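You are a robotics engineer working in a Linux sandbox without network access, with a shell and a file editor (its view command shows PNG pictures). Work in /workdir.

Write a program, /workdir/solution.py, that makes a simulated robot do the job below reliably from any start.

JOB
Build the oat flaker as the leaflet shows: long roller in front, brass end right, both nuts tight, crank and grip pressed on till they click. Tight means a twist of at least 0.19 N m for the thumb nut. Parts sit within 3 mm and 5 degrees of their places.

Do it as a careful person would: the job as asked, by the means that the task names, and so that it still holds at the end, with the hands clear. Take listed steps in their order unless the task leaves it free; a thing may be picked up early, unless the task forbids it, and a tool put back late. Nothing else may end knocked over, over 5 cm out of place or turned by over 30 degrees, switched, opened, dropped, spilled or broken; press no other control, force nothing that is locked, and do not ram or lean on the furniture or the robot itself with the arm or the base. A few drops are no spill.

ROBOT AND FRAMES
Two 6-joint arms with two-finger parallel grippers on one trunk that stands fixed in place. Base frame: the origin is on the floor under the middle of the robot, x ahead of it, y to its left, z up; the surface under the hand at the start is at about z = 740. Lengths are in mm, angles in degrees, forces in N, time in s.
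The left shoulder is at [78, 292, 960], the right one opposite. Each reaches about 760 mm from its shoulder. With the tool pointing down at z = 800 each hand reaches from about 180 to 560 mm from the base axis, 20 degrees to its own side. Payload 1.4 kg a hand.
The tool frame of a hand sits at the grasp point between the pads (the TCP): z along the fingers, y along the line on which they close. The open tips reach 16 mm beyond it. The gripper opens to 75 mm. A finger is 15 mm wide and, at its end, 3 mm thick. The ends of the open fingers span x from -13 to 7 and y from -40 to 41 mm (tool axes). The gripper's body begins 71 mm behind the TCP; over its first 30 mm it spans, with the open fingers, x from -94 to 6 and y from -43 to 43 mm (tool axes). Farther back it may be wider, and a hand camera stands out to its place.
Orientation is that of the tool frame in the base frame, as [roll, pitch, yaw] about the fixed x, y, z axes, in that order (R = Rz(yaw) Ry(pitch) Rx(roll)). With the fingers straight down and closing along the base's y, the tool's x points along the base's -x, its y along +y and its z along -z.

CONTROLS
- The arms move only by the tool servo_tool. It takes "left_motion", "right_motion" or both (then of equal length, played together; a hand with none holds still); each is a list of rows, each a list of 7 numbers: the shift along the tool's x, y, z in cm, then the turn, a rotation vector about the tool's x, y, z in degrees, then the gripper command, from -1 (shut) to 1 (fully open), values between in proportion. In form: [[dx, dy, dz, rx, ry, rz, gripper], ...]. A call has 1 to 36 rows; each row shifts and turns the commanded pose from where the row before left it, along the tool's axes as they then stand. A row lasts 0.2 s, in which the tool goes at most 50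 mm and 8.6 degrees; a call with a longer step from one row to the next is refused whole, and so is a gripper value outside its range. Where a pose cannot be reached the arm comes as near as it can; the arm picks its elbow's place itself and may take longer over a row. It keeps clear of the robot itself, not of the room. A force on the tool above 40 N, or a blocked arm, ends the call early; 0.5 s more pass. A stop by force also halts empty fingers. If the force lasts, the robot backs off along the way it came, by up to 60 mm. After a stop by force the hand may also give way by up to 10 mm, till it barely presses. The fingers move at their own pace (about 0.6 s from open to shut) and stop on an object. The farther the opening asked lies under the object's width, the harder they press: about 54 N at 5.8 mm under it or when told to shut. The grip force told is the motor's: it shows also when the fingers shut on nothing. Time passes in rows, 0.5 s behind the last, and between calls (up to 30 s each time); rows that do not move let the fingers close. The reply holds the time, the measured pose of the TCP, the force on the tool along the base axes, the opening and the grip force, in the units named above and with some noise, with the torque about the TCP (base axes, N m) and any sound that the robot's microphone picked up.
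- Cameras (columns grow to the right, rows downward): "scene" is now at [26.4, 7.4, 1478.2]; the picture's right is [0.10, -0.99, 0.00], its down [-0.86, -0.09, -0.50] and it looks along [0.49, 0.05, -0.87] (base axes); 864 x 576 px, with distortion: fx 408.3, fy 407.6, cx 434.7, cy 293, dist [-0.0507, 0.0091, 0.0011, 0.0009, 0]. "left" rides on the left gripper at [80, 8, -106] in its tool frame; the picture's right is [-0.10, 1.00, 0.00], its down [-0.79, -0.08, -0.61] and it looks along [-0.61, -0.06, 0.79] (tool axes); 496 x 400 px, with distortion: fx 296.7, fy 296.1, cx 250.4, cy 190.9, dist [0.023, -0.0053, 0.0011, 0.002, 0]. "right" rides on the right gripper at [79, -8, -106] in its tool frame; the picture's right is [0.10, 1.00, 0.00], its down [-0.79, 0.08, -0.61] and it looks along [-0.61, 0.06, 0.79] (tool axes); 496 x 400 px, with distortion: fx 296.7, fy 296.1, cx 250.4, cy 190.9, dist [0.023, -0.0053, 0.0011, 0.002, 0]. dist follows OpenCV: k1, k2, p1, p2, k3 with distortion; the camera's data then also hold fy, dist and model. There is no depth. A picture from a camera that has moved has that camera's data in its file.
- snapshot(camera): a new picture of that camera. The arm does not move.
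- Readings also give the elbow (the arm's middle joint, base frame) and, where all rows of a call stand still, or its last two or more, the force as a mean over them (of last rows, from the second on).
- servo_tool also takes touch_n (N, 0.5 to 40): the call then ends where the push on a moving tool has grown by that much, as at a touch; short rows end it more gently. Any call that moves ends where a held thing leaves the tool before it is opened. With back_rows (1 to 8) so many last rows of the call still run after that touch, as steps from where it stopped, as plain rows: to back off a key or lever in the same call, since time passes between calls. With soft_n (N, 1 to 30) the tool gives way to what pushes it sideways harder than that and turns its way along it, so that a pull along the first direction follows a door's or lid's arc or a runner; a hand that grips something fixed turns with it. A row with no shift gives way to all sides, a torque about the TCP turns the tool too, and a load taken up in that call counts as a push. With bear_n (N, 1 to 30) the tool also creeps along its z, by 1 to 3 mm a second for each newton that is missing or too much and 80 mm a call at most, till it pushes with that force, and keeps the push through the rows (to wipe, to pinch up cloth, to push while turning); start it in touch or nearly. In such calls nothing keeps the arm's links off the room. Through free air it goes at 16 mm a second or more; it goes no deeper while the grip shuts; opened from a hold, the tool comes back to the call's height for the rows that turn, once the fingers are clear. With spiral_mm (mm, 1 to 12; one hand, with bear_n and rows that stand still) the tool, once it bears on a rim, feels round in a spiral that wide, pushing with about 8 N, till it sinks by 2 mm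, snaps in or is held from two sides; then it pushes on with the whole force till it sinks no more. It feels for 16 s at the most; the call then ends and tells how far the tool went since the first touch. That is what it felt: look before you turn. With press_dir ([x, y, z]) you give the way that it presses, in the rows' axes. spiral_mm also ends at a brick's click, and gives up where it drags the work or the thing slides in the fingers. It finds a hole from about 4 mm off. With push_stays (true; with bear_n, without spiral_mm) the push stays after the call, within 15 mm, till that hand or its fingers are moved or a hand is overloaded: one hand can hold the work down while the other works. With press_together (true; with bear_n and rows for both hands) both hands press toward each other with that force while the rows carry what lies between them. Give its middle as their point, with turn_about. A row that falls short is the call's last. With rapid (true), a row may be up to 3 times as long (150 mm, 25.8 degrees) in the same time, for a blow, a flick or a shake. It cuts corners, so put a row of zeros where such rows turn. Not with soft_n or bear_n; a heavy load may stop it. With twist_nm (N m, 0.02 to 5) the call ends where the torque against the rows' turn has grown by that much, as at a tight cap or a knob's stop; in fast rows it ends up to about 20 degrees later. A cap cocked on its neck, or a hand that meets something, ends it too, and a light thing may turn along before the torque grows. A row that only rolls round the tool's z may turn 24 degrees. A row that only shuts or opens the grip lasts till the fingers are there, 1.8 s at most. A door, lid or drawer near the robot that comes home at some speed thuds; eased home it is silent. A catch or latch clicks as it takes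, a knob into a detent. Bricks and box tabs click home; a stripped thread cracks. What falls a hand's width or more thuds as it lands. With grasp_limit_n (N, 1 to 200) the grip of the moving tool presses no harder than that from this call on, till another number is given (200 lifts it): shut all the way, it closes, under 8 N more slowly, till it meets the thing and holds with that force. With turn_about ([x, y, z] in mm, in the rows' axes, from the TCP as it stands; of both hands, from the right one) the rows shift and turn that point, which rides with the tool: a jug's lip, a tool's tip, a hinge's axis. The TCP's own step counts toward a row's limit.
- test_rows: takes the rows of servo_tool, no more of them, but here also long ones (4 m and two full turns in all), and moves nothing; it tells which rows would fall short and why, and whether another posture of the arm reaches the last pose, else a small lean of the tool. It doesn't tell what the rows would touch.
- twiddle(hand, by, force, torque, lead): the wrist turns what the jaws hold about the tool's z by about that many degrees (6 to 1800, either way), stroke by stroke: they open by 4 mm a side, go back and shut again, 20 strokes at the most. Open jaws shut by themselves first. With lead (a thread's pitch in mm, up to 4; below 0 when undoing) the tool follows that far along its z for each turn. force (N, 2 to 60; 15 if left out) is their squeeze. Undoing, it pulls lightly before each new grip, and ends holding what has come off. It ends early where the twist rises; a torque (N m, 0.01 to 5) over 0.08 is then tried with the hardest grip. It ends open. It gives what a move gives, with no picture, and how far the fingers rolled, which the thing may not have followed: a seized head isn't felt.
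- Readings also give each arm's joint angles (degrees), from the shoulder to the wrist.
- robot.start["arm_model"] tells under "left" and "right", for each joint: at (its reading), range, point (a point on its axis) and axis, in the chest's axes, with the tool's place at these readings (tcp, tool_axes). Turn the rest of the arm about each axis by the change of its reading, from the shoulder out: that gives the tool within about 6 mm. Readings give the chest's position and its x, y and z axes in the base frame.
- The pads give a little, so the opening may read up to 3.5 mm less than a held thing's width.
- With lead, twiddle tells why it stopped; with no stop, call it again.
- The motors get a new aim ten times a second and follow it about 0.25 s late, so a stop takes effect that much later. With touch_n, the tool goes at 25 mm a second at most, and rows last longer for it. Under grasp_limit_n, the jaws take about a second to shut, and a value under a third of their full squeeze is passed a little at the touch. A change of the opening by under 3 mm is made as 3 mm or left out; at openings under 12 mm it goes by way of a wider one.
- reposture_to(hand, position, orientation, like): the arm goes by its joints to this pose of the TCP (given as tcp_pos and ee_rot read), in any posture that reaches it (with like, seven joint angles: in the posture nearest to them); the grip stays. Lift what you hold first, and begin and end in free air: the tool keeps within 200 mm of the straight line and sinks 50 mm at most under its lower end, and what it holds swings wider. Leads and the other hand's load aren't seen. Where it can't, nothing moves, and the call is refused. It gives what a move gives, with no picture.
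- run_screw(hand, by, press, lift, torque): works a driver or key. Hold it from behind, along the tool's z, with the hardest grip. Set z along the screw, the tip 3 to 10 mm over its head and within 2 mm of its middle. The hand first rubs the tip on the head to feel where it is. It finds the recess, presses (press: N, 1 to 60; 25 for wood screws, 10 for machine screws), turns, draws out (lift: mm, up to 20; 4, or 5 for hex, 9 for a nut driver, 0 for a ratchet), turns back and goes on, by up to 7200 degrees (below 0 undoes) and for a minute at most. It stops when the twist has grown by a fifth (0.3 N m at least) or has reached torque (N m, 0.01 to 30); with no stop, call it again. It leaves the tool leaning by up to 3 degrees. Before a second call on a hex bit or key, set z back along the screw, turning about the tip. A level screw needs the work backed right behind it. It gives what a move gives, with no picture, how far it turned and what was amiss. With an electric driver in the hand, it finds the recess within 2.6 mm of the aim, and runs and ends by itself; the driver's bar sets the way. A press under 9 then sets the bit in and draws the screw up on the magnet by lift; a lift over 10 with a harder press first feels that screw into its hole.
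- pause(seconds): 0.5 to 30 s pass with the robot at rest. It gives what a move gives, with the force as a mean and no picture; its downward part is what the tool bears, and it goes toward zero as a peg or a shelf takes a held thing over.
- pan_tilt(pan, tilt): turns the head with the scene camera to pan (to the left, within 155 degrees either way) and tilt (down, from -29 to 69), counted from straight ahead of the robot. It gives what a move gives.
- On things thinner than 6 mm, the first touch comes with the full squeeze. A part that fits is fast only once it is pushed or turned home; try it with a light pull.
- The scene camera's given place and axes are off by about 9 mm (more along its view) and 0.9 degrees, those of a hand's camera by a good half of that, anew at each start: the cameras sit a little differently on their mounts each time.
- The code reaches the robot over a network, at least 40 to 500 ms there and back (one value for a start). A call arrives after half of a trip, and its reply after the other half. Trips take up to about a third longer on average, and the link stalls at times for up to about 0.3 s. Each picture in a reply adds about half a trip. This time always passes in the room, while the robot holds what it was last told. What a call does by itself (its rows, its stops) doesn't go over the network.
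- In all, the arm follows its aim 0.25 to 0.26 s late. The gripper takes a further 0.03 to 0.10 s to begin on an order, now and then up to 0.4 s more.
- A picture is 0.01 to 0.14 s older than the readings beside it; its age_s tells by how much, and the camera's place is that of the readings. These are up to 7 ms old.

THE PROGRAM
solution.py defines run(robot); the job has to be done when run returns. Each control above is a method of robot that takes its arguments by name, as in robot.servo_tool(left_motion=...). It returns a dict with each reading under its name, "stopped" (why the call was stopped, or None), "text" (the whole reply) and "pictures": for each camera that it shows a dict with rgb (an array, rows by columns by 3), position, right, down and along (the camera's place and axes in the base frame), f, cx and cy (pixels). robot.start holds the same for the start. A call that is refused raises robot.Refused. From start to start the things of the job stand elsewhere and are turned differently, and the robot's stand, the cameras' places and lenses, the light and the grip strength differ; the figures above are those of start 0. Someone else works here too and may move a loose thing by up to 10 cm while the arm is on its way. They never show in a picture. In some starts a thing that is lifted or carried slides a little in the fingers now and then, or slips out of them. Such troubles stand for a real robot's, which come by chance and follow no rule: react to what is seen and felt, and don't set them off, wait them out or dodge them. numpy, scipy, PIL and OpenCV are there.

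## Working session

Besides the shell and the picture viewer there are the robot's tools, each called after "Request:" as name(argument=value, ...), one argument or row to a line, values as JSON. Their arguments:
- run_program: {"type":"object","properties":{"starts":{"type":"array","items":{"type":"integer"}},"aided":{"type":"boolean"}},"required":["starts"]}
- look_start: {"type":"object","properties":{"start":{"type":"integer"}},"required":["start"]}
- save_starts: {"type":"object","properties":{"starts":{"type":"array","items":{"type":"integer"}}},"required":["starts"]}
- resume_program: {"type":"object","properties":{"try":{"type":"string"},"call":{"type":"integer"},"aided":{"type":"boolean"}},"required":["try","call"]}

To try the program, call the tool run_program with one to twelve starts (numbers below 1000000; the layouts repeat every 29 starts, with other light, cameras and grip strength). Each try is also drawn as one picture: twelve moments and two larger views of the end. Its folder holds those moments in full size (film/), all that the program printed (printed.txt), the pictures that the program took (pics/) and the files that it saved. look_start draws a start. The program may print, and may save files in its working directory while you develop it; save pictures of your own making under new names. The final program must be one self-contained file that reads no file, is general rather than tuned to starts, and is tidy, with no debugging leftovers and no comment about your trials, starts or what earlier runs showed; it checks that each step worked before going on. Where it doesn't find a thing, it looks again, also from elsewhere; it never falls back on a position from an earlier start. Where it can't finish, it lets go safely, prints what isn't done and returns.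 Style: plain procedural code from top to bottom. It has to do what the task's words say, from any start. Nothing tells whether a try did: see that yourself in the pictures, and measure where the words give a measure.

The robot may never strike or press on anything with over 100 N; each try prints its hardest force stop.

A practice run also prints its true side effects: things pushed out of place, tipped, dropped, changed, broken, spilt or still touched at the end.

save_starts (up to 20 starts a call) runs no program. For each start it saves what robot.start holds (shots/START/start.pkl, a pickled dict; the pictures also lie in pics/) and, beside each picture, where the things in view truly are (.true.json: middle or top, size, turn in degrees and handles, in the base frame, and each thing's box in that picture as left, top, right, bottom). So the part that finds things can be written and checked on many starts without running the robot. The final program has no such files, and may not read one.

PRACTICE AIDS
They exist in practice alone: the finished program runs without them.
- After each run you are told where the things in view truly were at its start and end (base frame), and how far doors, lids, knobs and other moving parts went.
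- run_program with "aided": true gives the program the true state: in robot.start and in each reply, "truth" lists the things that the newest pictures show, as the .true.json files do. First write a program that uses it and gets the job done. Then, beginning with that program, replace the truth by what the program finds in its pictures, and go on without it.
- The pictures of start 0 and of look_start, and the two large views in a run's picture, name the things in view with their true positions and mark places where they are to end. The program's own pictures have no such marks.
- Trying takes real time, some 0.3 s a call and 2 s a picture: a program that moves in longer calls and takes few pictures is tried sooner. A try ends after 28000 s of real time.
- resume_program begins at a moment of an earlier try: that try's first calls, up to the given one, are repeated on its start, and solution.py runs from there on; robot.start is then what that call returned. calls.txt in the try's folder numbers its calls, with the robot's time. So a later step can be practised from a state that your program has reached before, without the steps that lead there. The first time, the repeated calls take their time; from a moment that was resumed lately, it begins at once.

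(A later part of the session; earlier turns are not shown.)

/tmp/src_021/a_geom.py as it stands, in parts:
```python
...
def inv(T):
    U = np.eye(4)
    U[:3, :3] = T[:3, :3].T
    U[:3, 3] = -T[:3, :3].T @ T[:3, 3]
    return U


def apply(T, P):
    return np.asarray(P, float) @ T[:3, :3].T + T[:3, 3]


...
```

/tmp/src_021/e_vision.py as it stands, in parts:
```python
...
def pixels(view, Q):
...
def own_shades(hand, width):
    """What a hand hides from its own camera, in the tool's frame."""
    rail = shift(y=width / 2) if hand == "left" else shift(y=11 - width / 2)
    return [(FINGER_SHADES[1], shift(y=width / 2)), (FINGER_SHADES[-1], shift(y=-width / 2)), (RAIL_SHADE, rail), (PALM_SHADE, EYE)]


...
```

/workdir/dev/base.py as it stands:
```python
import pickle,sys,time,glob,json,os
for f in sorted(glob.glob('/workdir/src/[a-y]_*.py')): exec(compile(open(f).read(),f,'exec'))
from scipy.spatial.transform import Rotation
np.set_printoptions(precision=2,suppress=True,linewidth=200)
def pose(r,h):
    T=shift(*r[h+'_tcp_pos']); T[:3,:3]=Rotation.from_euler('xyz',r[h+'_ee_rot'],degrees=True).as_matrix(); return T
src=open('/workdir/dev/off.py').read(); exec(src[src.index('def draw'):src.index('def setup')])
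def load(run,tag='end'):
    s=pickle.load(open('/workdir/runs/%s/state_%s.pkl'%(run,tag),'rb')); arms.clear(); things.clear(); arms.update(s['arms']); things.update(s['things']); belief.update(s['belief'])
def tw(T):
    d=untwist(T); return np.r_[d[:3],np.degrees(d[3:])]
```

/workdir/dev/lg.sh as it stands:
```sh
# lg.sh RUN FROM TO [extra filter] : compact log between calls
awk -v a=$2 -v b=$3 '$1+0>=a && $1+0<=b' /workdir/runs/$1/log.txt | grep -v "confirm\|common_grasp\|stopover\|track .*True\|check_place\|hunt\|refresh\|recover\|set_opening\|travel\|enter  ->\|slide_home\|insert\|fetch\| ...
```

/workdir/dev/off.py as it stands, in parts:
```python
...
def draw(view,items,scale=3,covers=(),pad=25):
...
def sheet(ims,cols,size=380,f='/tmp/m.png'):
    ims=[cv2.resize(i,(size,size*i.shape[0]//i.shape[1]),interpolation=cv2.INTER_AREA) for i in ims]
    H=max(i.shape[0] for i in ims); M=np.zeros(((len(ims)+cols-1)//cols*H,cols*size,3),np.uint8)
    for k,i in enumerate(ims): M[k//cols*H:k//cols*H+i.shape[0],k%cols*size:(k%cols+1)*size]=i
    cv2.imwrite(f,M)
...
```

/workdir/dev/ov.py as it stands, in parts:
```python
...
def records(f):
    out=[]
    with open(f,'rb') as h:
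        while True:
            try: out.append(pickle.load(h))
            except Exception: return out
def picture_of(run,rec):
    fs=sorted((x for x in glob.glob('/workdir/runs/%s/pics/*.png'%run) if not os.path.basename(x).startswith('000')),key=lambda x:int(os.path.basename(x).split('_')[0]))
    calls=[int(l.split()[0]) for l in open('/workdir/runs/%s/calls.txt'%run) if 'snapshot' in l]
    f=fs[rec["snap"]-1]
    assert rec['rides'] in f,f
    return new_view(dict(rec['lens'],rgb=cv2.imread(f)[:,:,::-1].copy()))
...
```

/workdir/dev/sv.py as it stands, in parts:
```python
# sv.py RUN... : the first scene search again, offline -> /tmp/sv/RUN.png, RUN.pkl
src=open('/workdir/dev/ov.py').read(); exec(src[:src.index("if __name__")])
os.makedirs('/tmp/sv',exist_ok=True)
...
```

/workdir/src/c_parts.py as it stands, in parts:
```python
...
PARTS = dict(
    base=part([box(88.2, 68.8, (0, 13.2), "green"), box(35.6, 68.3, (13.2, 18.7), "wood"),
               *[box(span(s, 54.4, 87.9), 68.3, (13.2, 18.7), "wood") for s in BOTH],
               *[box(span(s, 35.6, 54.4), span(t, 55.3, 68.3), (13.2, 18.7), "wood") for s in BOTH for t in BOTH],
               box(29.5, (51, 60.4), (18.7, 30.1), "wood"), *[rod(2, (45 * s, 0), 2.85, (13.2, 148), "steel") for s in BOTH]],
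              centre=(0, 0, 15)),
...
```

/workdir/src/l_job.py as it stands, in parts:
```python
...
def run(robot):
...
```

View /workdir/runs/022_start45/film.png

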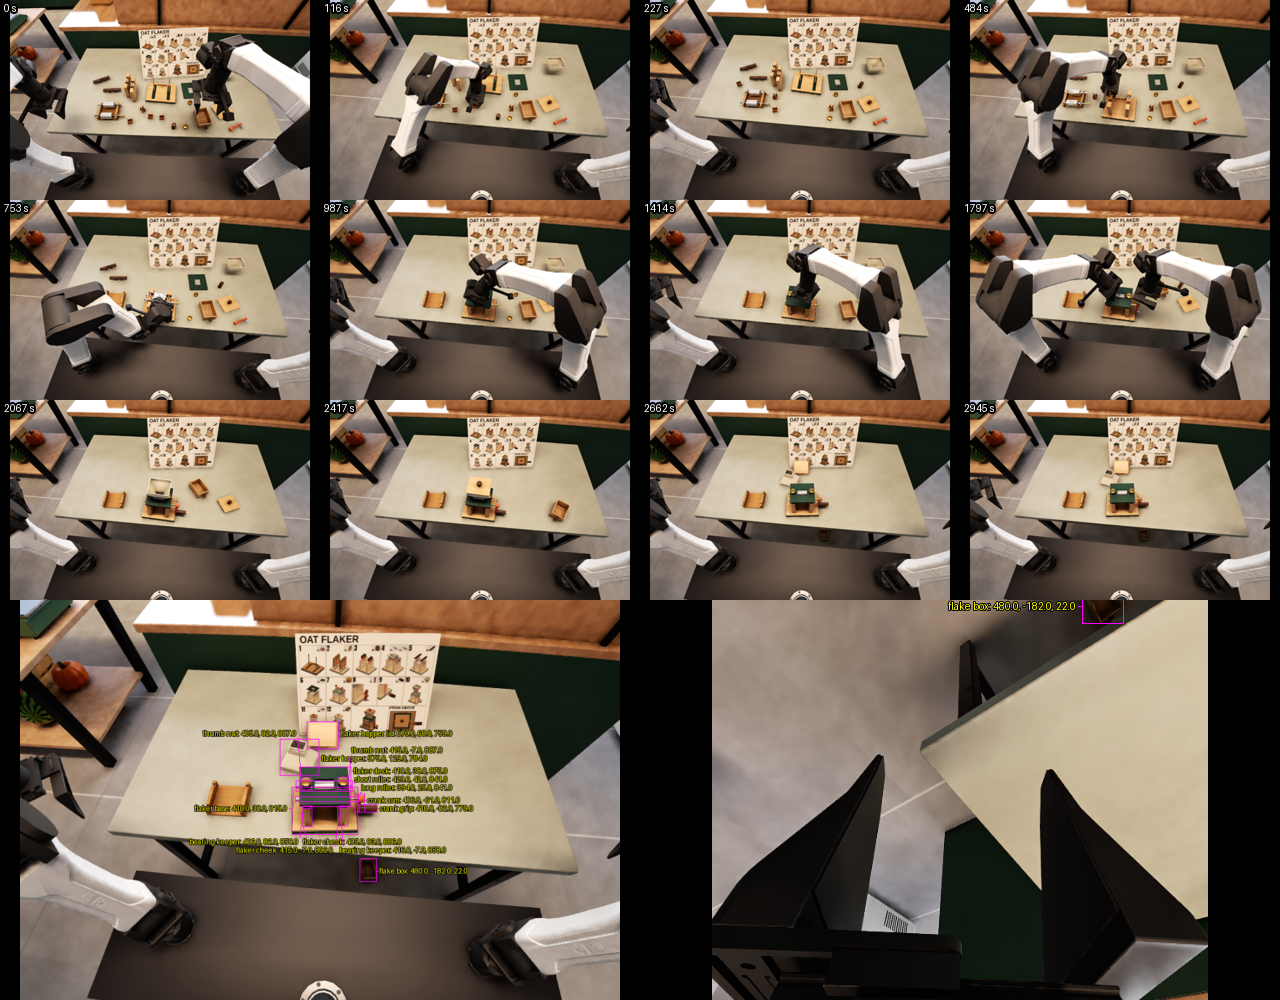

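```bash
cd /workdir && export OMP_NUM_THREADS=1 && python3 dev/ov.py 022_start45 3 430 914 923 933 923:box:70 947:box:70 961:box:70; for s in 34 37 42 46 47 57 60 32 33; do echo == $s; a=$(grep "==== STEP 18" runs/022_start$s/log.txt | head -1 | awk '{print $1}'); W=130 bash dev/lg.sh 022_start$s $a $((a+60)) | grep "take box\|lead\|slide_on [TF]" | head -7; done
```

```text
== 34
 961 2324 take box [left g1903 open20 cost2.3 way[-34. 19. 23.]] [0. 0. 25.]
 979 2376 lead 49..42 off [0.6 -40.9 0.5] rot [-0.1 0. 0.1] F [-1. -0. -0.] 
 980 2379 lead 38..17 off [-0.1 -17.5 0.4] rot [-0.1 0.4 -0. ] F [0. 0. -1.] 
 981 2382 lead 16..2 off [0.5 -2.2 2.8] rot [0.1 0.4 0. ] F [-1. -1. -0.] 
 982 2384 lead 1..-2 off [1.2 1.9 1.9] rot [0.1 0.2 -0.1] F [-0. 1. -0.] 
 983 2385 slide_on True off [1.3 1.8 2. ] rot [0.1 0.2 -0.1] F [0. 1. -1.] 
== 37
1545 3581 take box [right g470 open20 cost0.3 way[-23. 0. 39.]] [0. 0. 25.]
1561 3613 take box [right g1792 open20 cost0.3 way[-19. 11. 39.]] [0. 0. 25.]
1577 3652 lead 49..42 off [0.2 -42. -0.5] rot [0.1 0.1 -0.1] F [-1. -2. -1.] 
1578 3655 lead 39..18 off [-0.6 -18.5 0.4] rot [0.1 0.4 0.1] F [-1. -1. -1.] 
1579 3658 lead 17..2 off [-0.4 -2.8 -0.2] rot [0.1 0.1 0.2] F [-3. -5. 0.] 
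1580 3660 lead 2..-2 off [0.3 2.6 -0.1] rot [0.2 0.1 -0.2] F [-0. 0. -1.] 
1581 3661 slide_on True off [-0.1 2.7 0. ] rot [0.2 0.2 -0.1] F [1. 1. -1.] 
== 42
1021 2370 take box [right g1792 open20 cost0.2 way[-11. -19. 39.]] [0. 0. 25.]
1041 2412 lead 49..42 off [-1.9 -45.4 0.5] rot [-0.4 0.1 0.6] F [0. 0. 1.] 
1042 2417 lead 44*20 3.5 1.8 0 2 off [-2.7 -19.4 10.7] rot [4.7 0.6 -1.8] F [2. 2. 0.] 
1043 2418 slide_on False off [-2.5 -20.5 10.7] rot [4.6 0.4 -1.7] F [-1. -1. -1.] 
1047 2427 lead 52..42 off [-0.5 -45.4 1. ] rot [-0.4 0.2 0.4] F [-1. -2. 0.] 
1048 2432 lead 44*20 3.5 1.8 0 2 off [-1.9 -17. 10.6] rot [5.1 0.6 -1.8] F [2. 4. -1.] 
1049 2433 slide_on False off [-1.6 -18.4 10.1] rot [5. 0.4 -1.7] F [0. -1. -1.] 
== 46
 984 2346 take box [right g1682 open20 cost1.1 way[-0. 0. 45.]] [0. 0. 25.]
1000 2383 lead 49..42 off [-0.7 -42.7 1. ] rot [-0. 0.2 0.1] F [-1. -2. -1.] 
1001 2386 lead 40..19 off [0.8 -20.2 0.6] rot [-0.3 -0.1 0. ] F [-1. -2. -0.] 
1002 2389 lead 18..2 off [-1.5 -1.9 3.4] rot [0.1 0.4 0. ] F [-2. -3. -0.] 
1003 2391 lead 1..-2 off [-0.6 0.8 2.2] rot [-0.2 0.2 -0.1] F [-1. -1. -0.] 
1004 2392 slide_on True off [-1. 0.1 2.7] rot [-0.1 0.2 -0.1] F [-1. -1. -1.] 
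== 47
1009 2393 take box [left g1803 open20 cost0.8 way[-0. 0. 45.]] [0. 0. 25.]
1028 2439 lead 51..42 off [1.6 -40.7 0.7] rot [0.1 -0.2 -0.2] F [-0. 1. -0.] 
1029 2442 lead 38..17 off [0.8 -15.5 0.2] rot [0.1 -0.2 0. ] F [0. -0. 0.] 
1030 2445 lead 14..2 off [0. -2.4 0.2] rot [-0. -0.1 -0.1] F [-2. 1. -1.] 
1031 2447 lead 1..-2 off [1.3 2.5 0.4] rot [0. -0.3 -0.1] F [-1. 0. -0.] 
1032 2448 slide_on True off [1.1 2.5 0.5] rot [0. -0.2 -0.2] F [-1. 1. -1.] 
== 57
 949 2302 take box [right g1190 open20 cost0.3 way[-19. -11. 39.]] [0. 0. 25.]
 967 2340 take box [right g1792 open20 cost0.3 way[-19. 11. 39.]] [0. 0. 25.]
 989 2388 lead 49..42 off [-1.9 -40.3 2.2] rot [0. 0.3 -0.1] F [1. 3. -0.] 
 990 2391 lead 38..16 off [-1.9 -16.3 2.4] rot [-0. 0.4 0. ] F [-1. 1. -0.] 
 991 2394 lead 15..2 off [-0.7 -2.2 2.8] rot [0.1 0.4 -0.3] F [-2. -1. 1.] 
 992 2396 lead 1..-2 off [-0.3 2.2 2.5] rot [0. 0.2 0. ] F [-2. -3. -0.] 
 993 2397 slide_on True off [-0.9 1.9 3.7] rot [0. 0.2 0.1] F [-0. 0. 0.] 
== 60
 868 2356 take box [right g1190 open20 cost0.3 way[-11. -19. 39.]] [0. 0. 25.]
 886 2398 take box [right g1792 open20 cost0.3 way[-19. 11. 39.]] [0. 0. 25.]
 906 2451 lead 50..42 off [-0.5 -41.8 -0.1] rot [0.1 0. 0.2] F [0. 0. -1.] 
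 907 2454 lead 39..18 off [-0.1 -19.2 -0.9] rot [-0.2 0. 0.2] F [-1. -2. -0.] 
 908 2458 lead 17..2 off [-0.9 -2.2 2. ] rot [0.5 0.3 0.2] F [0. 1. -0.] 
 909 2460 lead 1..-2 off [-0. 1.1 0.5] rot [0.2 0.1 0.2] F [0. -1. 0.] 
 910 2461 slide_on True off [0.2 1.6 0.7] rot [0.2 0.2 0.2] F [0. -0. -1.] 
== 32
1763 3924 take box [right g470 open20 cost0.3 way[-19. 11. 39.]] [0. 0. 25.]
1781 3962 take box [right g1792 open20 cost0.4 way[-11. 20. 39.]] [0. 0. 25.]
1800 4004 lead 51..42 off [-1.1 -45.9 -0.4] rot [-0.5 0.1 0.3] F [-1. -1. 0.] 
1801 4009 lead 45*20 3.5 1.8 0 2 off [-0.9 -17.5 9.4] rot [4.7 0.5 -1.5] F [-2. -3. -1.] 
1802 4010 slide_on False off [-0.7 -17.6 9.4] rot [4.7 0.4 -1.5] F [-1. -1. -1.] 
1806 4020 lead 49..42 off [-0.2 -45.1 0.2] rot [-0.6 -0. 0.5] F [0. 1. -1.] 
1807 4024 lead 44*20 3.5 1.8 0 2 off [-1.8 -16. 9.7] rot [5.3 0.3 -1.6] F [3. 3. -1.] 
== 33
1457 3881 take box [right g1792 open20 cost0.9 way[-11. 20. 39.]] [0. 0. 25.]
1478 3936 lead 59..42 off [1.4 -59.5 -1.8] rot [-3.1 -0.3 0.8] F [-7. 1. 2.] 
1479 3940 lead 59*16 3.5 1.8 1.2 1 off [0.4 -56.6 0.5] rot [-0. 0.2 -0.7] F [-6. 2. -1.] 
1480 3943 lead 55..42 off [1. -59.5 -2.6] rot [-3.1 -0.4 0.4] F [-10. 0. 2.] 
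1481 3947 lead 59*16 3.5 1.8 1.2 1 off [0.7 -56.7 0.1] rot [0.2 0.2 -0.5] F [-7. 0. 1.] 
1482 3950 lead 55..42 off [1.6 -59.3 -2.6] rot [-3. -0.4 0.4] F [-11. -1. 2.] 
1483 3955 lead 58*16 3.5 1.8 1.2 1 off [1.2 -56.2 -0.4] rot [0.7 0.2 -0.5] F [-8. 2. -0.] 
```

View /tmp/m.png

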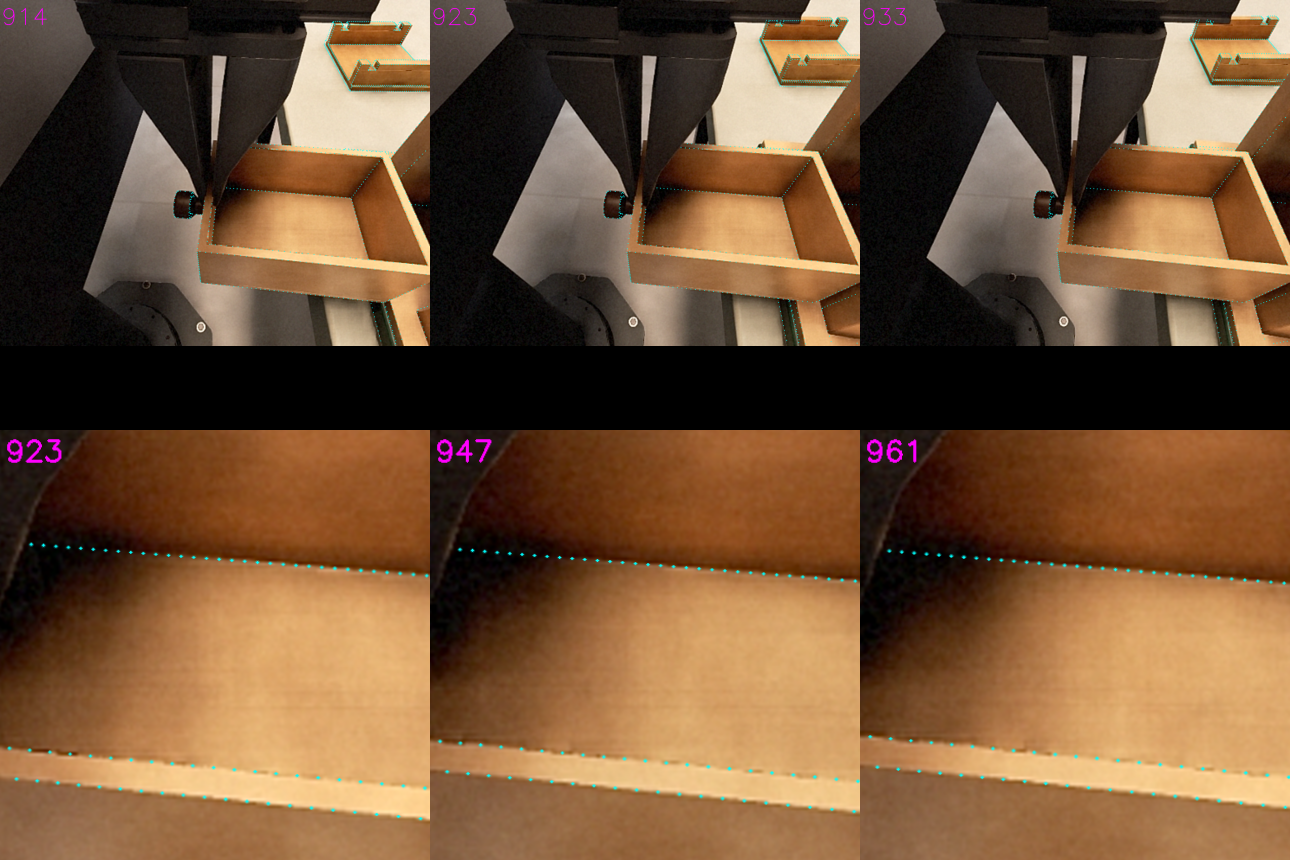

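```bash
cd /workdir && awk '$1>=912 && $1<=923' runs/022_start45/log.txt | grep "track\|confirm" | cut -c1-170 | head -14;  awk '$1>=995 && $1<=1112' runs/022_start45/log.txt | grep -v "confirm\|lead\|inspect\|line_up\|slide_on\|track .*True\|set_opening" | cut -c1-230 | head -90
```

```text
 912  2133    track box True m0.78/q0.79/L1980/s1 m0.79/q0.79/L1980/s0 moved [-0.2 -0.1  0.2  0.1  0.  -0.2]
 914  2141   track box True m0.79/q0.79/L1983/s0 m0.79/q0.79/L1983/s0 moved [ 0.  -0.  -0.1  0.  -0.  -0. ]
 914  2141   track base True m0.55/q0.63/L284/s2 m0.68/q0.70/L233/s1 moved [ 1.   0.9 -0.2  0.  -0.1  0.2]
 914  2141   confirm cheek1:0.74
 917  2148     track box True m0.79/q0.79/L1981/s1 m0.79/q0.79/L1985/s0 moved [-0.   0.1  0.1  0.1  0.  -0. ]
 917  2148     track base True m0.50/q0.62/L343/s6 m0.66/q0.69/L264/s4 moved [ 4.  -2.8 -0.1 -0.1  0.   1.7]
 917  2148     confirm cheek1:0.54
 919  2151     track box True m0.79/q0.79/L1981/s1 m0.79/q0.79/L1981/s0 moved [ 0.   0.1  0.2  0.2  0.  -0. ]
 919  2151     track base True m0.61/q0.62/L310/s6 m0.65/q0.66/L324/s2 moved [ 0.9  0.3 -0.6  0.  -0.2  0.1]
 919  2151     confirm cheek1:0.51
 921  2154     track box True m0.79/q0.79/L1986/s0 m0.79/q0.79/L1986/s0 moved [-0.  -0.  -0.1  0.   0.  -0. ]
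 921  2154     track base True m0.58/q0.59/L288/s3 m0.64/q0.66/L274/s1 moved [ 0.5  0.5 -0.2  0.  -0.1  0.1]
 921  2154     confirm cheek1:0.46
 923  2158     track box True m0.80/q0.80/L1987/s0 m0.80/q0.80/L1987/s0 moved [-0.  0.  0.  0.  0. -0.]
1007  2392 MISHAP the box would not go in
1007  2392 recover 
1009  2394  put_away right
1009  2394   set_down box [right g1682 open20 cost0.3 way[-0. -0. 45.]]
1010  2402    travel right [ 377. -370.  818.] ->   
1016  2413    is_in_place right box
1017  2413    is_in_place  -> True  
1017  2413 refresh 
1018  2417  travel right [ 220. -520. 1010.] None ->   
1019  2417  hunt 
1019  2417 ==== STEP 18 box
1019  2417 start_box [ 0.  1. 19.] 59.5
1019  2417  fetch box [347.  42. 763.] [-68.   1.   0.]
1019  2417   common_grasp {..} {..} -> ([right g1682 open20 cost0.3 way[ 0.  0. 45.]],[right g1682 open20 cost0.4 way[ 0.  0. 45.]])  
1019  2417   take box [right g1682 open20 cost0.3 way[ 0.  0. 45.]] [ 0.  0. 25.]
1019  2417    reach_for box [right g1682 open20 cost0.3 way[ 0.  0. 45.]] [ -0. -48.  53.]
1020  2422     travel right [ 378. -368.  838.] 19.9 ->   
1020  2422     is_in_place right box
1021  2422     is_in_place  -> True  
1023  2428     is_in_place right box
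1024  2428     is_in_place  -> True  
1028  2435  fetch  -> (box,[right g1682 open20 cost0.4 way[ 0.  0. 45.]])  
1028  2435  insert <box>
1029  2443   travel right [230.  45. 816.] ->   
1031  2446   slide_in <box>
1069  2518     track box False m0.25/q0.28/L2042/s8 m0.42/q0.48/L2069/s21 moved [ 0.  0.  0. -0. -0.  0.]
1069  2518     track base False m0.29/q0.52/L214/s0 m0.30/q0.59/L217/s1 moved [ 0. -0.  0.  0.  0.  0.]
1070  2518     track box False m0.34/q0.35/L80/s0 m0.39/q0.39/L82/s0 moved [-0.  0.  0.  0. -0.  0.]
1092  2560    CALL servo_tool {} | right joints allow a turn about the tool's z of: [150.0, -80.0] heard: thud, thud stopped in row 1 (right hand): the held thing left the tool; the commanded pose is now the measured one
1093  2569  CALL servo_tool {} | right joints allow a turn about the tool's z of: [160.0, -80.0] heard: thud
1101  2625  CALL servo_tool {} | right hand out of reach, approached as far as the arm can: row 6 (row 6: the arm would meet the robot's body; short by 3.0 mm and 1.0 degrees) right joints allow a turn about the tool's z of: [0.0,
1101  2625 MISHAP a pose was out of reach
1101  2625 recover 
1103  2628  CALL servo_tool {} | right hand out of reach, approached as far as the arm can: row 4 (row 4: joint 5 at its end (1 is at the shoulder); short by 14.0 mm and 5.0 degrees) right joints allow a turn about the tool's z of
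1103  2628 recover 
1104  2629 refresh 
1105  2636  travel right [ 220. -520. 1010.] None ->   
1106  2636  hunt 
1106  2636 ==== STEP 18 box
1106  2636 start_box [ 0.  1. 19.] 59.5
1106  2636  fetch box [359.  43. 762.] [-68.   4.  -0.]
1106  2636   common_grasp {..} {..} ->   
1106  2636   move_aside (box) ([right g1792 open20 cost0.3 way[ -2. -22.  39.]],[right g1682 open20 cost0.4 way[-0.  1. 45.]],[left g1807 open20 cost0.6 way[ -1. -11.  44.]],[right g1782 open13 cost2.2 way[ -2. -39.  23.]])
1106  2636    common_grasp {..} {..} -> ([right g4566 open31 cost0.8 way[-27.  14.  34.]],[right g4566 open31 cost1.2 way[11. 12. 42.]])  
1106  2636    stopover box {..} ([right g1792 open20 cost0.3 way[ -2. -22.  39.]],[right g1682 open20 cost0.4 way[-0.  1. 45.]],[left g1807 open20 cost0.6 way[ -1. -11.  44.]],[right g1782 open13 cost2.2 way[ -2. -39.  23.]]) Fals
1106  2636    take box [right g4566 open31 cost0.8 way[-27.  14.  34.]] [ 0.  0. 25.]
1106  2636     reach_for box [right g4566 open31 cost0.8 way[-27.  14.  34.]] [ -2. -64.  33.]
1108  2649      travel right [305.  67. 901.] 31.4 ->   
1108  2649      is_in_place right box
1109  2649       track box False m0.15/q0.18/L857/s3 m0.12/q0.19/L542/s10 moved [ 0. -0.  0.  0.  0. -0.]
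1109  2649       search box [399.  41. 864.] 130 ->   
1109  2649       look_at right [399.  41. 864.] 300
1110  2656        travel right [309. -64. 957.] 75 ->   
1111  2656       look_at  ->   
1111  2656       search box [399.  41. 864.] 150 ->   
1111  2656      is_in_place  -> False  
1111  2656 MISHAP the box was not where it had been seen
1111  2656 recover 
1112  2658 refresh 
```

```bash
cd /workdir && export OMP_NUM_THREADS=1; W=140 bash dev/lg.sh 022_start45 1031 1093 | grep -v "line_up\|slide_on $" | tail -42;  python3 dev/ov.py 022_start45 4 330 1061 1065 1069 1070 1072 1076 1086 1088
```

```text
1033 2449 inspect True off [1.5 -59.8 -2.7] rot [-1.3 -0.3 -0.3] F [0. 2. -0.] 
1035 2453 inspect True off [11.6 -61.8 -3. ] rot [-1.8 -0.5 2.7] F [-3. -0. -1.] 
1037 2457 inspect True off [7.4 -60.3 -2. ] rot [-2. -1.3 0.1] F [-5. -4. -0.] 
1039 2460 inspect True off [5.1 -60.4 -1.7] rot [-1.5 -1.2 0.1] F [-3. 2. 0.] 
1040 2462 slide_on False off [5.4 -59.5 -1.7] rot [-1.4 -1.2 0.1] F [-4. 1. 1.] 
1043 2466 inspect True off [4. -60.4 -1.8] rot [-1.7 -0.9 0.1] F [-5. -1. 0.] 
1045 2470 inspect True off [3. -60.3 -2.1] rot [-1.8 -0.6 0. ] F [-6. -2. 0.] 
1047 2473 inspect True off [2.9 -60.6 -1.8] rot [-1.7 -0.8 0.1] F [-7. 1. 1.] 
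1049 2477 inspect True off [2.9 -60.7 -2.1] rot [-1.6 -0.8 0.1] F [-10. -4. 0.] 
1050 2480 lead 59..42 off [3.2 -57.8 0.2] rot [-2.5 -0.5 -0.1] F [-12. -1. 1.] 
1051 2484 lead 57*16 3.5 1.8 1.2 1 off [2.5 -55.8 2.9] rot [-0.1 -0.3 -0.1] F [-12. -0. 0.] 
1052 2488 lead 55*16 5.0 1.8 2.4 1 off [0.4 -54. 4.6] rot [0.1 0.4 -0. ] F [-14. 4. 2.] 
1054 2489 inspect True off [1.4 -60.7 0.6] rot [-4.6 -2.1 0.1] F [-7. 2. -0.] 
1054 2489 slide_on False off [1.4 -60.7 0.6] rot [-4.6 -2.1 0.1] F [-7. 2. -0.] 
1055 2492 lead 63..69 off [0. -61. -5.9] rot [0.3 0.2 -0.1] F [-6. -1. -3.] 
1057 2494 inspect True off [0.3 -60.8 -3.1] rot [-1. -0.3 -0. ] F [-10. 0. -1.] 
1059 2498 inspect True off [0.4 -60.9 -2.4] rot [-1.7 -0.3 -0.1] F [-11. -1. 0.] 
1061 2502 inspect True off [0.2 -60.9 -2.1] rot [-1.7 -0.2 -0.2] F [-11. 3. 1.] 
1063 2506 inspect True off [0.1 -61. -1.6] rot [-2.3 0. -0.2] F [-13. 2. 0.] 
1064 2509 lead 59..42 off [0.7 -57.7 0.8] rot [-2.5 -0. -0.1] F [-19. -1. 4.] 
1065 2513 lead 57*16 3.5 1.8 1.2 1 off [-0.3 -50.4 12.1] rot [1.5 0.4 -0.2] F [-18. 0. 4.] 
1066 2514 slide_on False off [-1.1 -51.7 12.7] rot [1.3 0.5 -0.1] F [-13. 3. 2.] 
1069 2518 track box False m0.25/q0.28/L2042/s8 m0.42/q0.48/L2069/s21 moved [0. 0. 0. -0. -0. 0.]
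1069 2518 track base False m0.29/q0.52/L214/s0 m0.30/q0.59/L217/s1 moved [0. -0. 0. 0. 0. 0.]
1070 2518 track box False m0.34/q0.35/L80/s0 m0.39/q0.39/L82/s0 moved [-0. 0. 0. 0. -0. 0.]
1070 2518 inspect False off [-1. -48.2 8.4] rot [-0.6 0.5 -0.1] F [-15. -2. 4.] 
1072 2522 inspect True off [-8.5 -59.4 -4.7] rot [-0.1 -2.4 -2.7] F [-14. 0. 3.] 
1074 2526 inspect True off [-7.3 -59.8 -1.6] rot [-1.6 2.1 -2.2] F [-16. 0. 2.] 
1076 2530 inspect True off [-3.4 -61.8 -1.8] rot [-2.6 0.7 0.9] F [-18. 3. 3.] 
1077 2533 lead 60..42 off [-4.6 -56.9 2. ] rot [-2.2 0.7 0.1] F [-22. 4. 6.] 
1079 2534 inspect True off [-4.1 -60.9 0.4] rot [-4.9 0.7 -0.2] F [-17. 8. 3.] 
1079 2534 slide_on False off [-4.1 -60.9 0.4] rot [-4.9 0.7 -0.2] F [-17. 8. 3.] 
1080 2536 lead 63..69 off [-1.5 -58.8 2.3] rot [1.1 0.4 0.3] F [-16. 3. 2.] 
1082 2539 inspect True off [-2.9 -61. 0.1] rot [-4.4 0.4 -0.2] F [-21. 1. 4.] 
1084 2543 inspect True off [-3.6 -60.4 -3.2] rot [-0.4 0.3 -1. ] F [-21. 3. 3.] 
1086 2546 inspect True off [-1.4 -61.4 -1.2] rot [-2.5 0.3 0.7] F [-24. 1. 5.] 
1088 2550 inspect True off [-1.3 -61.4 -1.9] rot [-1.8 -0.3 0.7] F [-24. 3. 5.] 
1089 2553 lead 59..42 off [-1.4 -56.5 -1.4] rot [-1.6 0. 0.6] F [-29. 1. 6.] 
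1090 2557 lead 55*16 3.5 1.8 1.2 1 off [2.1 -41.8 17.7] rot [3.1 0. -0.1] F [-29. -2. 12.] 
1091 2558 slide_on False off [-6.9 -24.8 41.3] rot [6.9 0.9 2.5] F [-24. -3. 15.] 
1092 2560 CALL servo_tool {} | right joints allow a turn about the tool's z of: [150.0, -80.0] heard: thud, thud stopped in row 1 (right han
1093 2569 CALL servo_tool {} | right joints allow a turn about the tool's z of: [160.0, -80.0] heard: thud
```

View /tmp/m.png

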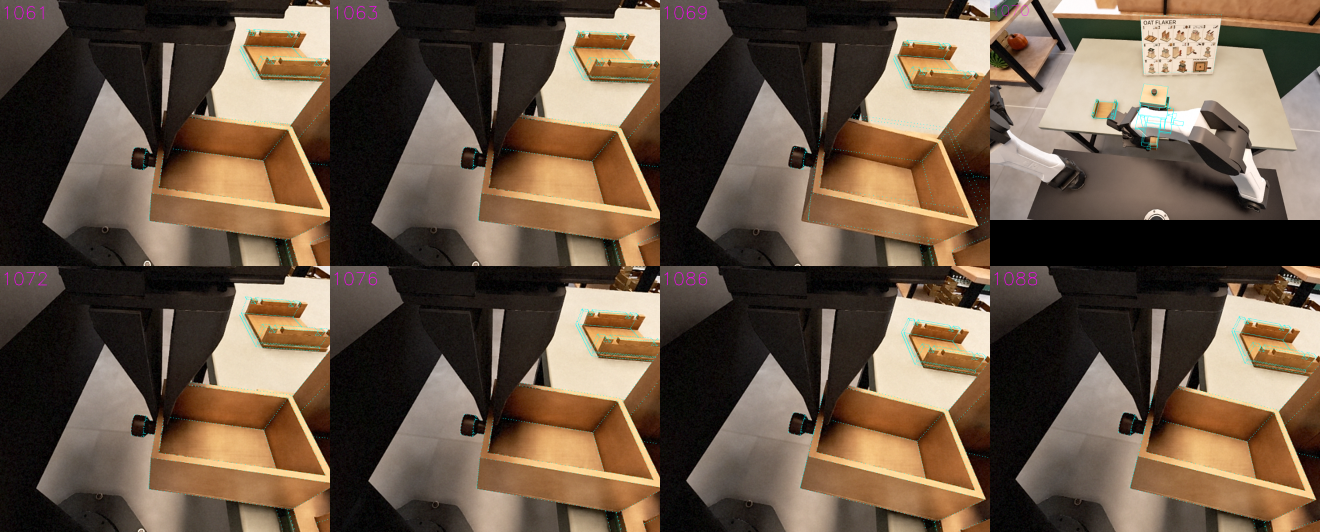

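```bash
cd /workdir && export OMP_NUM_THREADS=1; for s in 37 33; do echo == $s; a=$(grep "==== STEP 15" runs/022_start$s/log.txt | head -1 | awk '{print $1}'); W=140 bash dev/lg.sh 022_start$s $a $((a+62)) "line_up\|slide_on $\|is_in_place\|look_at\|reach_for" | head -44; done
```

```text
== 37
 845 2018 ==== STEP 15 grip
 845 2018 slip_on grip crank [10. 0. -63.] 17.6
 845 2018 examine grip
 847 2022 search grip [508. -209. 751.] 35 q0.76 c0.55 m0.64 
 847 2022 BORE end 47.0 contrast 0.10078907 eye [161.8 -0.1 -194.4]
 847 2022 take grip [right g352 open37 cost0.3 way[-11. -20. 39.]] [0. 0. 25.]
 857 2039 inspect True off [43.9 2.7 2. ] rot [0.5 -0.3 -1.3] F [3. -0. -2.] 
 858 2042 slide_in 
 860 2045 inspect True off [21.8 -0.5 0.1] rot [-0.2 -0.3 0.3] F [2. 1. -1.] 
 860 2045 slide_on 
 861 2048 lead 21..13 off [20.5 0.9 -1.5] rot [-0.2 -1.3 -0.6] F [2. -2. 0.] 
 862 2052 lead 19*16 3.5 1.8 1.2 1 off [20.2 -1.2 -1.2] rot [-0.4 -0.3 0.1] F [-1. -3. -1.] 
 863 2056 lead 19*16 5.0 1.8 2.4 1 off [19.5 -0.6 -0.6] rot [-0.4 0.5 0. ] F [-0. -6. -1.] 
 865 2057 inspect True off [21.7 -0.2 -1.3] rot [-0.2 -0.1 -0.2] F [-1. -0. -0.] 
 865 2057 slide_on False off [21.7 -0.2 -1.3] rot [-0.2 -0.1 -0.2] F [-1. -0. -0.] 
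 866 2060 lead 24..30 off [29. 1.2 -0.7] rot [0.1 0.2 0.2] F [1. 1. 0.] 
 868 2063 inspect True off [21.7 -0.2 -0.2] rot [-0.2 -0. 0.4] F [-2. -1. -0.] 
 868 2063 slide_on 
 869 2066 lead 21..13 off [20.8 0.9 -2. ] rot [-0.3 -1.3 -0.8] F [0. -2. 0.] 
 870 2070 lead 20*16 3.5 1.8 1.2 1 off [20.3 -1.3 -1.7] rot [-0.6 -0.2 0.2] F [-1. -3. 0.] 
 871 2074 lead 19*16 5.0 1.8 2.4 1 off [19.2 0.7 -1. ] rot [-0.3 0.3 -0.2] F [-0. -7. -0.] 
 873 2075 inspect True off [21.2 0. -2. ] rot [-1.2 -0.3 -0.9] F [3. 0. -0.] 
 873 2075 slide_on False off [21.2 0. -2. ] rot [-1.2 -0.3 -0.9] F [3. 0. -0.] 
 874 2077 lead 23..29 off [28.5 1.3 -0.6] rot [0. 0.1 0. ] F [1. 1. -1.] 
 876 2080 inspect True off [21.6 0.3 -1.1] rot [0.3 -0.4 -0. ] F [4. 3. -1.] 
 878 2084 inspect True off [21.6 -0.1 -0.2] rot [0.1 -0.2 -0. ] F [-1. -0. -0.] 
 878 2084 slide_on 
 879 2087 lead 21..13 off [19.9 1.4 -1.2] rot [-0.3 -1.1 -0.8] F [0. -2. 0.] 
 880 2092 lead 19*20 3.5 1.8 0 2 off [19.4 -1.8 -1.9] rot [-0.7 -0.2 0.1] F [-0. -4. -1.] 
 881 2097 lead 18*20 3.5 2.4 0 2 off [19.7 -3.6 -2.7] rot [-0.7 -0.4 0.1] F [3. -3. -1.] 
 883 2098 inspect True off [21. 0.5 -4.1] rot [0.9 -0.9 0.3] F [2. -0. -0.] 
 883 2098 slide_on False off [21. 0.5 -4.1] rot [0.9 -0.9 0.3] F [2. -0. -0.] 
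 884 2100 lead 23..29 off [26. 2.3 0.6] rot [0.2 0.3 0.3] F [4. 2. -2.] 
 886 2103 inspect True off [21.7 0.2 -0.4] rot [-0.4 -0.2 -0.1] F [-1. 0. -0.] 
 886 2103 slide_on 
 887 2106 lead 21..13 off [20.7 0.1 -1.7] rot [-0.7 -1.2 -0.9] F [-1. -4. 0.] 
 888 2110 lead 20*16 3.5 1.8 1.2 1 off [20.2 0.8 -0.7] rot [-0.3 0.2 -0.4] F [-3. -4. -1.] 
 889 2114 lead 19*16 5.0 1.8 2.4 1 off [19.4 1.8 -0.4] rot [0.2 0.3 0.3] F [-4. -6. 0.] 
 891 2115 inspect True off [21. 0.3 -1. ] rot [-1.5 -0.4 -0.2] F [-2. -2. 0.] 
 891 2115 slide_on False off [21. 0.3 -1. ] rot [-1.5 -0.4 -0.2] F [-2. -2. 0.] 
 892 2117 lead 23..29 off [26.7 0.5 0.6] rot [0. 0.1 0.3] F [-0. 1. -1.] 
 894 2120 inspect True off [21. 0.5 0.2] rot [-0.1 -0.2 0. ] F [-2. -1. -1.] 
 894 2120 slide_on 
 895 2124 lead 20..13 off [20.1 1.8 -1.7] rot [-0.2 -1.2 -0.7] F [1. -2. 0.] 
== 33
 829 2267 ==== STEP 15 grip
 829 2267 slip_on grip crank [10. 0. -63.] 17.6
 829 2267 examine grip
 831 2271 search grip [356. -416. 751.] 35 q0.78 c0.65 m0.75 
 831 2271 BORE end 47.0 contrast 0.10687113 eye [172.4 -17.4 -195.2]
 831 2271 take grip [right g414 open37 cost0.5 way[-19. -11. 39.]] [0. 0. 25.]
 841 2292 inspect True off [42. 0.9 1.8] rot [0.3 0.7 -0.7] F [-2. 0. -0.] 
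 842 2297 slide_in 
 844 2300 inspect True off [21.8 -0.8 -1.1] rot [-0.5 -0.3 0.1] F [-0. -0. -0.] 
 846 2304 inspect True off [21.6 0.2 0.6] rot [0. -0. -0.] F [-0. 0. -0.] 
 846 2304 slide_on 
 847 2308 lead 21..13 off [20.3 1.5 -1.1] rot [-0.3 -1.1 -0.7] F [3. -1. -0.] 
 848 2312 lead 19*16 3.5 1.8 1.2 1 off [20. -2.5 -1.4] rot [-0.3 -0.4 0.2] F [-2. -2. -1.] 
 849 2317 lead 19*20 3.5 2.4 0 2 off [20. 2. -0.4] rot [-0.1 0.2 0.2] F [2. -2. -1.] 
 851 2319 inspect True off [21.6 1.4 -0.7] rot [0.1 -0.2 -0.1] F [1. -0. -0.] 
 851 2319 slide_on False off [21.6 1.4 -0.7] rot [0.1 -0.2 -0.1] F [1. -0. -0.] 
 852 2322 lead 24..30 off [28.4 2.3 0.5] rot [0.1 -0.1 -0. ] F [1. 1. -1.] 
 854 2325 inspect True off [21.8 -0.8 1. ] rot [-0.6 -0. -0.2] F [-2. -0. -0.] 
 856 2329 inspect True off [21.7 -0.1 0.4] rot [0.1 0.1 0.1] F [1. -0. -0.] 
 856 2329 slide_on 
 857 2333 lead 21..13 off [19.8 0.6 -3.1] rot [-0.4 -1. -0.8] F [0. -2. 1.] 
 858 2338 lead 19*20 3.5 1.8 0 2 off [19.4 -6. -0.8] rot [-0.9 -0.1 0.3] F [1. -2. -2.] 
 860 2340 inspect True off [21.6 -0.9 -1.2] rot [3.6 -0.6 0.5] F [-2. -1. -1.] 
 860 2340 slide_on False off [21.6 -0.9 -1.2] rot [3.6 -0.6 0.5] F [-2. -1. -1.] 
 861 2343 lead 24..30 off [28.7 1.2 -1.1] rot [-0.3 -0. -0.2] F [-0. 0. -1.] 
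 863 2346 inspect True off [21.5 -5.3 -0.3] rot [-4.9 -0.2 -0.2] F [-2. -0. -1.] 
 865 2350 inspect True off [21.3 -3. 0.2] rot [-1.7 -0.1 -0.3] F [-0. -1. 0.] 
 867 2354 inspect True off [21.2 -2.3 0.6] rot [-1.4 0.1 -0.1] F [2. 0. -0.] 
 869 2359 inspect True off [21.1 -1. 0.5] rot [-1.5 -0. 0.3] F [0. -0. 0.] 
 869 2359 slide_on 
 870 2363 lead 20..13 off [20. -0.7 -2.4] rot [-0.6 -1.2 -0.7] F [-1. -3. 0.] 
 871 2368 lead 19*20 3.5 1.8 0 2 off [19.2 -1.4 -1.5] rot [-0.4 -0. 0.1] F [2. -4. -1.] 
 872 2373 lead 18*20 3.5 2.4 0 2 off [19.3 -1.6 -1.9] rot [-0.9 -0.1 -0. ] F [-2. -3. 0.] 
 874 2374 inspect True off [21. -0.4 -2.4] rot [0.3 -0.5 -0.2] F [1. -1. 0.] 
 874 2374 slide_on False off [21. -0.4 -2.4] rot [0.3 -0.5 -0.2] F [1. -1. 0.] 
 875 2377 lead 23..29 off [26.7 0.6 1.1] rot [0.1 0.2 0.2] F [-2. 0. 0.] 
 877 2380 inspect True off [21.2 1.5 -0.2] rot [1.6 0. -0.1] F [0. 0. 0.] 
 879 2384 inspect True off [21.3 1.9 0.3] rot [1.6 0.2 0. ] F [4. -0. -2.] 
 881 2389 inspect True off [22. -0.1 0.6] rot [0.2 0. -0.1] F [-0. -0. -1.] 
 881 2389 slide_on 
 882 2393 lead 21..13 off [19.8 1. -0.9] rot [-0.1 -0.9 -0.7] F [-1. -3. -0.] 
 883 2398 lead 19*20 3.5 1.8 0 2 off [18.9 -0.2 -0.9] rot [-0. 0. 0.3] F [-1. -4. 1.] 
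 884 2403 lead 18*20 3.5 2.4 0 2 off [19.3 -1.2 0. ] rot [0.1 -0.3 -0.1] F [-3. -4. -1.] 
 886 2404 inspect True off [21. 0.2 -0.6] rot [0.2 -0.8 -0.4] F [1. -0. 1.] 
```

```bash
cd /workdir && export OMP_NUM_THREADS=1; grep "BORE" runs/022_*/log.txt | cut -c10-130; cat dev/ov.py
```

```text
start32/log.txt:1027  2433    BORE end 47.0 contrast -0.029689789 eye [211.9  -8.1 152.3]
start33/log.txt: 831  2271    BORE end 47.0 contrast 0.10687113 eye [ 172.4  -17.4 -195.2]
start34/log.txt: 828  2026    BORE end 47.0 contrast 0.44158792 eye [108.2  20.3 219.6]
start36/log.txt: 842  2349    BORE end 47.0 contrast 0.0043740273 eye [ 210.  -144.5    9.3]
start37/log.txt: 847  2022    BORE end 47.0 contrast 0.10078907 eye [ 161.8   -0.1 -194.4]
start42/log.txt: 911  2138    BORE end 0.0 contrast 0.5438776 eye [-123.1  -63.   182.1]
start45/log.txt: 787  1859    BORE end 47.0 contrast -0.0023622513 eye [ 209.9 -145.1   -8.5]
start46/log.txt: 872  2099    BORE end 0.0 contrast 0.43211317 eye [-115.6   33.3 -187.2]
start47/log.txt: 883  2128    BORE end 47.0 contrast -0.09545326 eye [216.1 124.8  82.2]
start57/log.txt: 825  2028    BORE end 0.0 contrast -0.011334419 eye [-120.6   14.7  194.1]
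start60/log.txt: 758  2091    BORE end 0.0 contrast -0.084754944 eye [-127.6  -16.2  185.8]
# ov.py RUN cols size call[:focus[:pad]] ... -> /tmp/m.png  (overlay of the belief after each look)
exec(open('/workdir/dev/base.py').read())
def records(f):
    out=[]
    with open(f,'rb') as h:
        while True:
            try: out.append(pickle.load(h))
            except Exception: return out
def picture_of(run,rec):
    fs=sorted((x for x in glob.glob('/workdir/runs/%s/pics/*.png'%run) if not os.path.basename(x).startswith('000')),key=lambda x:int(os.path.basename(x).split('_')[0]))
    calls=[int(l.split()[0]) for l in open('/workdir/runs/%s/calls.txt'%run) if 'snapshot' in l]
    f=fs[rec["snap"]-1]
    assert rec['rides'] in f,f
    return new_view(dict(rec['lens'],rgb=cv2.imread(f)[:,:,::-1].copy()))
if __name__=='__main__':
    run=sys.argv[1]; R={r['call']:r for r in records('/workdir/runs/%s/looks.pkl'%run)}; ims=[]
    for a in sys.argv[4:]:
        a=a.split(':'); r=R[min(R,key=lambda c:abs(c-int(a[0])))]; v=picture_of(run,r); h=r['rides']
        cov=[(s,inv(r['mount'])@U) for s,U in own_shades(h,r['width'][h])] if h!='scene' else []
        items=[(PARTS[k],T) for n,(k,T,p) in r['things'].items()] if 'raw' not in a else []
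        im=draw(v,items,3,cov,pad=None)
        if len(a)>1 and a[1] not in('','raw'):
            k,T,_=r['things'][a[1].replace('_',' ')]; c=pixels(v,apply(T,PARTS[k]['mid']))*3; half=int(a[2])*3 if len(a)>2 else 300
            if h!='scene': c=np.array(im.shape[1::-1])-c
            im=cv2.copyMakeBorder(im,1500,1500,1500,1500,cv2.BORDER_CONSTANT)[int(c[1])+1500-half:int(c[1])+1500+half,int(c[0])+1500-half:int(c[0])+1500+half].copy()
        cv2.putText(im,str(r['call']),(5,im.shape[0]//14),0,im.shape[0]/450,(255,0,255),2); ims.append(im)
    sheet(ims,int(sys.argv[2]),int(sys.argv[3]))
```

```bash
cd /workdir && export OMP_NUM_THREADS=1; cat > /tmp/mo.py <<'E'
# mo.py cols size RUN:call[:thing[:half[:raw]]] ...
__name__='x'; exec(open('/workdir/dev/ov.py').read())
ims=[]; RR={}
for a in sys.argv[3:]:
    run,*a=a.split(':'); run=run if '_' in run else sorted(glob.glob('/workdir/runs/*_start'+run))[-1].split('/')[-1]
    if run not in RR: RR[run]={r['call']:r for r in records('/workdir/runs/%s/looks.pkl'%run)}
    R=RR[run]; r=R[min(R,key=lambda c:abs(c-int(a[0])))]; v=picture_of(run,r); h=r['rides']
    cov=[(s,inv(r['mount'])@U) for s,U in own_shades(h,r['width'][h])] if h!='scene' else []
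    items=[(PARTS[k],T) for n,(k,T,p) in r['things'].items()] if 'raw' not in a else []
    if 'up' in a: v['rgb']=(255*(v['rgb']/255.)**.55).astype(np.uint8)
    im=draw(v,items,3,cov,pad=None)
    if len(a)>1 and a[1] not in('','raw','up'):
        k,T,_=r['things'][a[1].replace('_',' ')]; c=pixels(v,apply(T,PARTS[k]['mid']))*3; half=int(a[2])*3 if len(a)>2 else 300
        if h!='scene': c=np.array(im.shape[1::-1])-c
        im=cv2.copyMakeBorder(im,1500,1500,1500,1500,cv2.BORDER_CONSTANT)[int(c[1])+1500-half:int(c[1])+1500+half,int(c[0])+1500-half:int(c[0])+1500+half].copy()
    cv2.putText(im,'%s:%d'%(run.split('start')[1],r['call']),(5,im.shape[0]//14),0,im.shape[0]/450,(255,0,255),1+im.shape[0]//400); ims.append(im)
sheet(ims,int(sys.argv[1]),int(sys.argv[2]))
E
cp /tmp/mo.py dev/mo.py; python3 dev/mo.py 4 300 $(grep "BORE" runs/022_*/log.txt | sed 's/runs.022_start//; s/.log.txt: */:/' | awk '{print $1":grip:42:raw"}')
```

```text
(no output)
```

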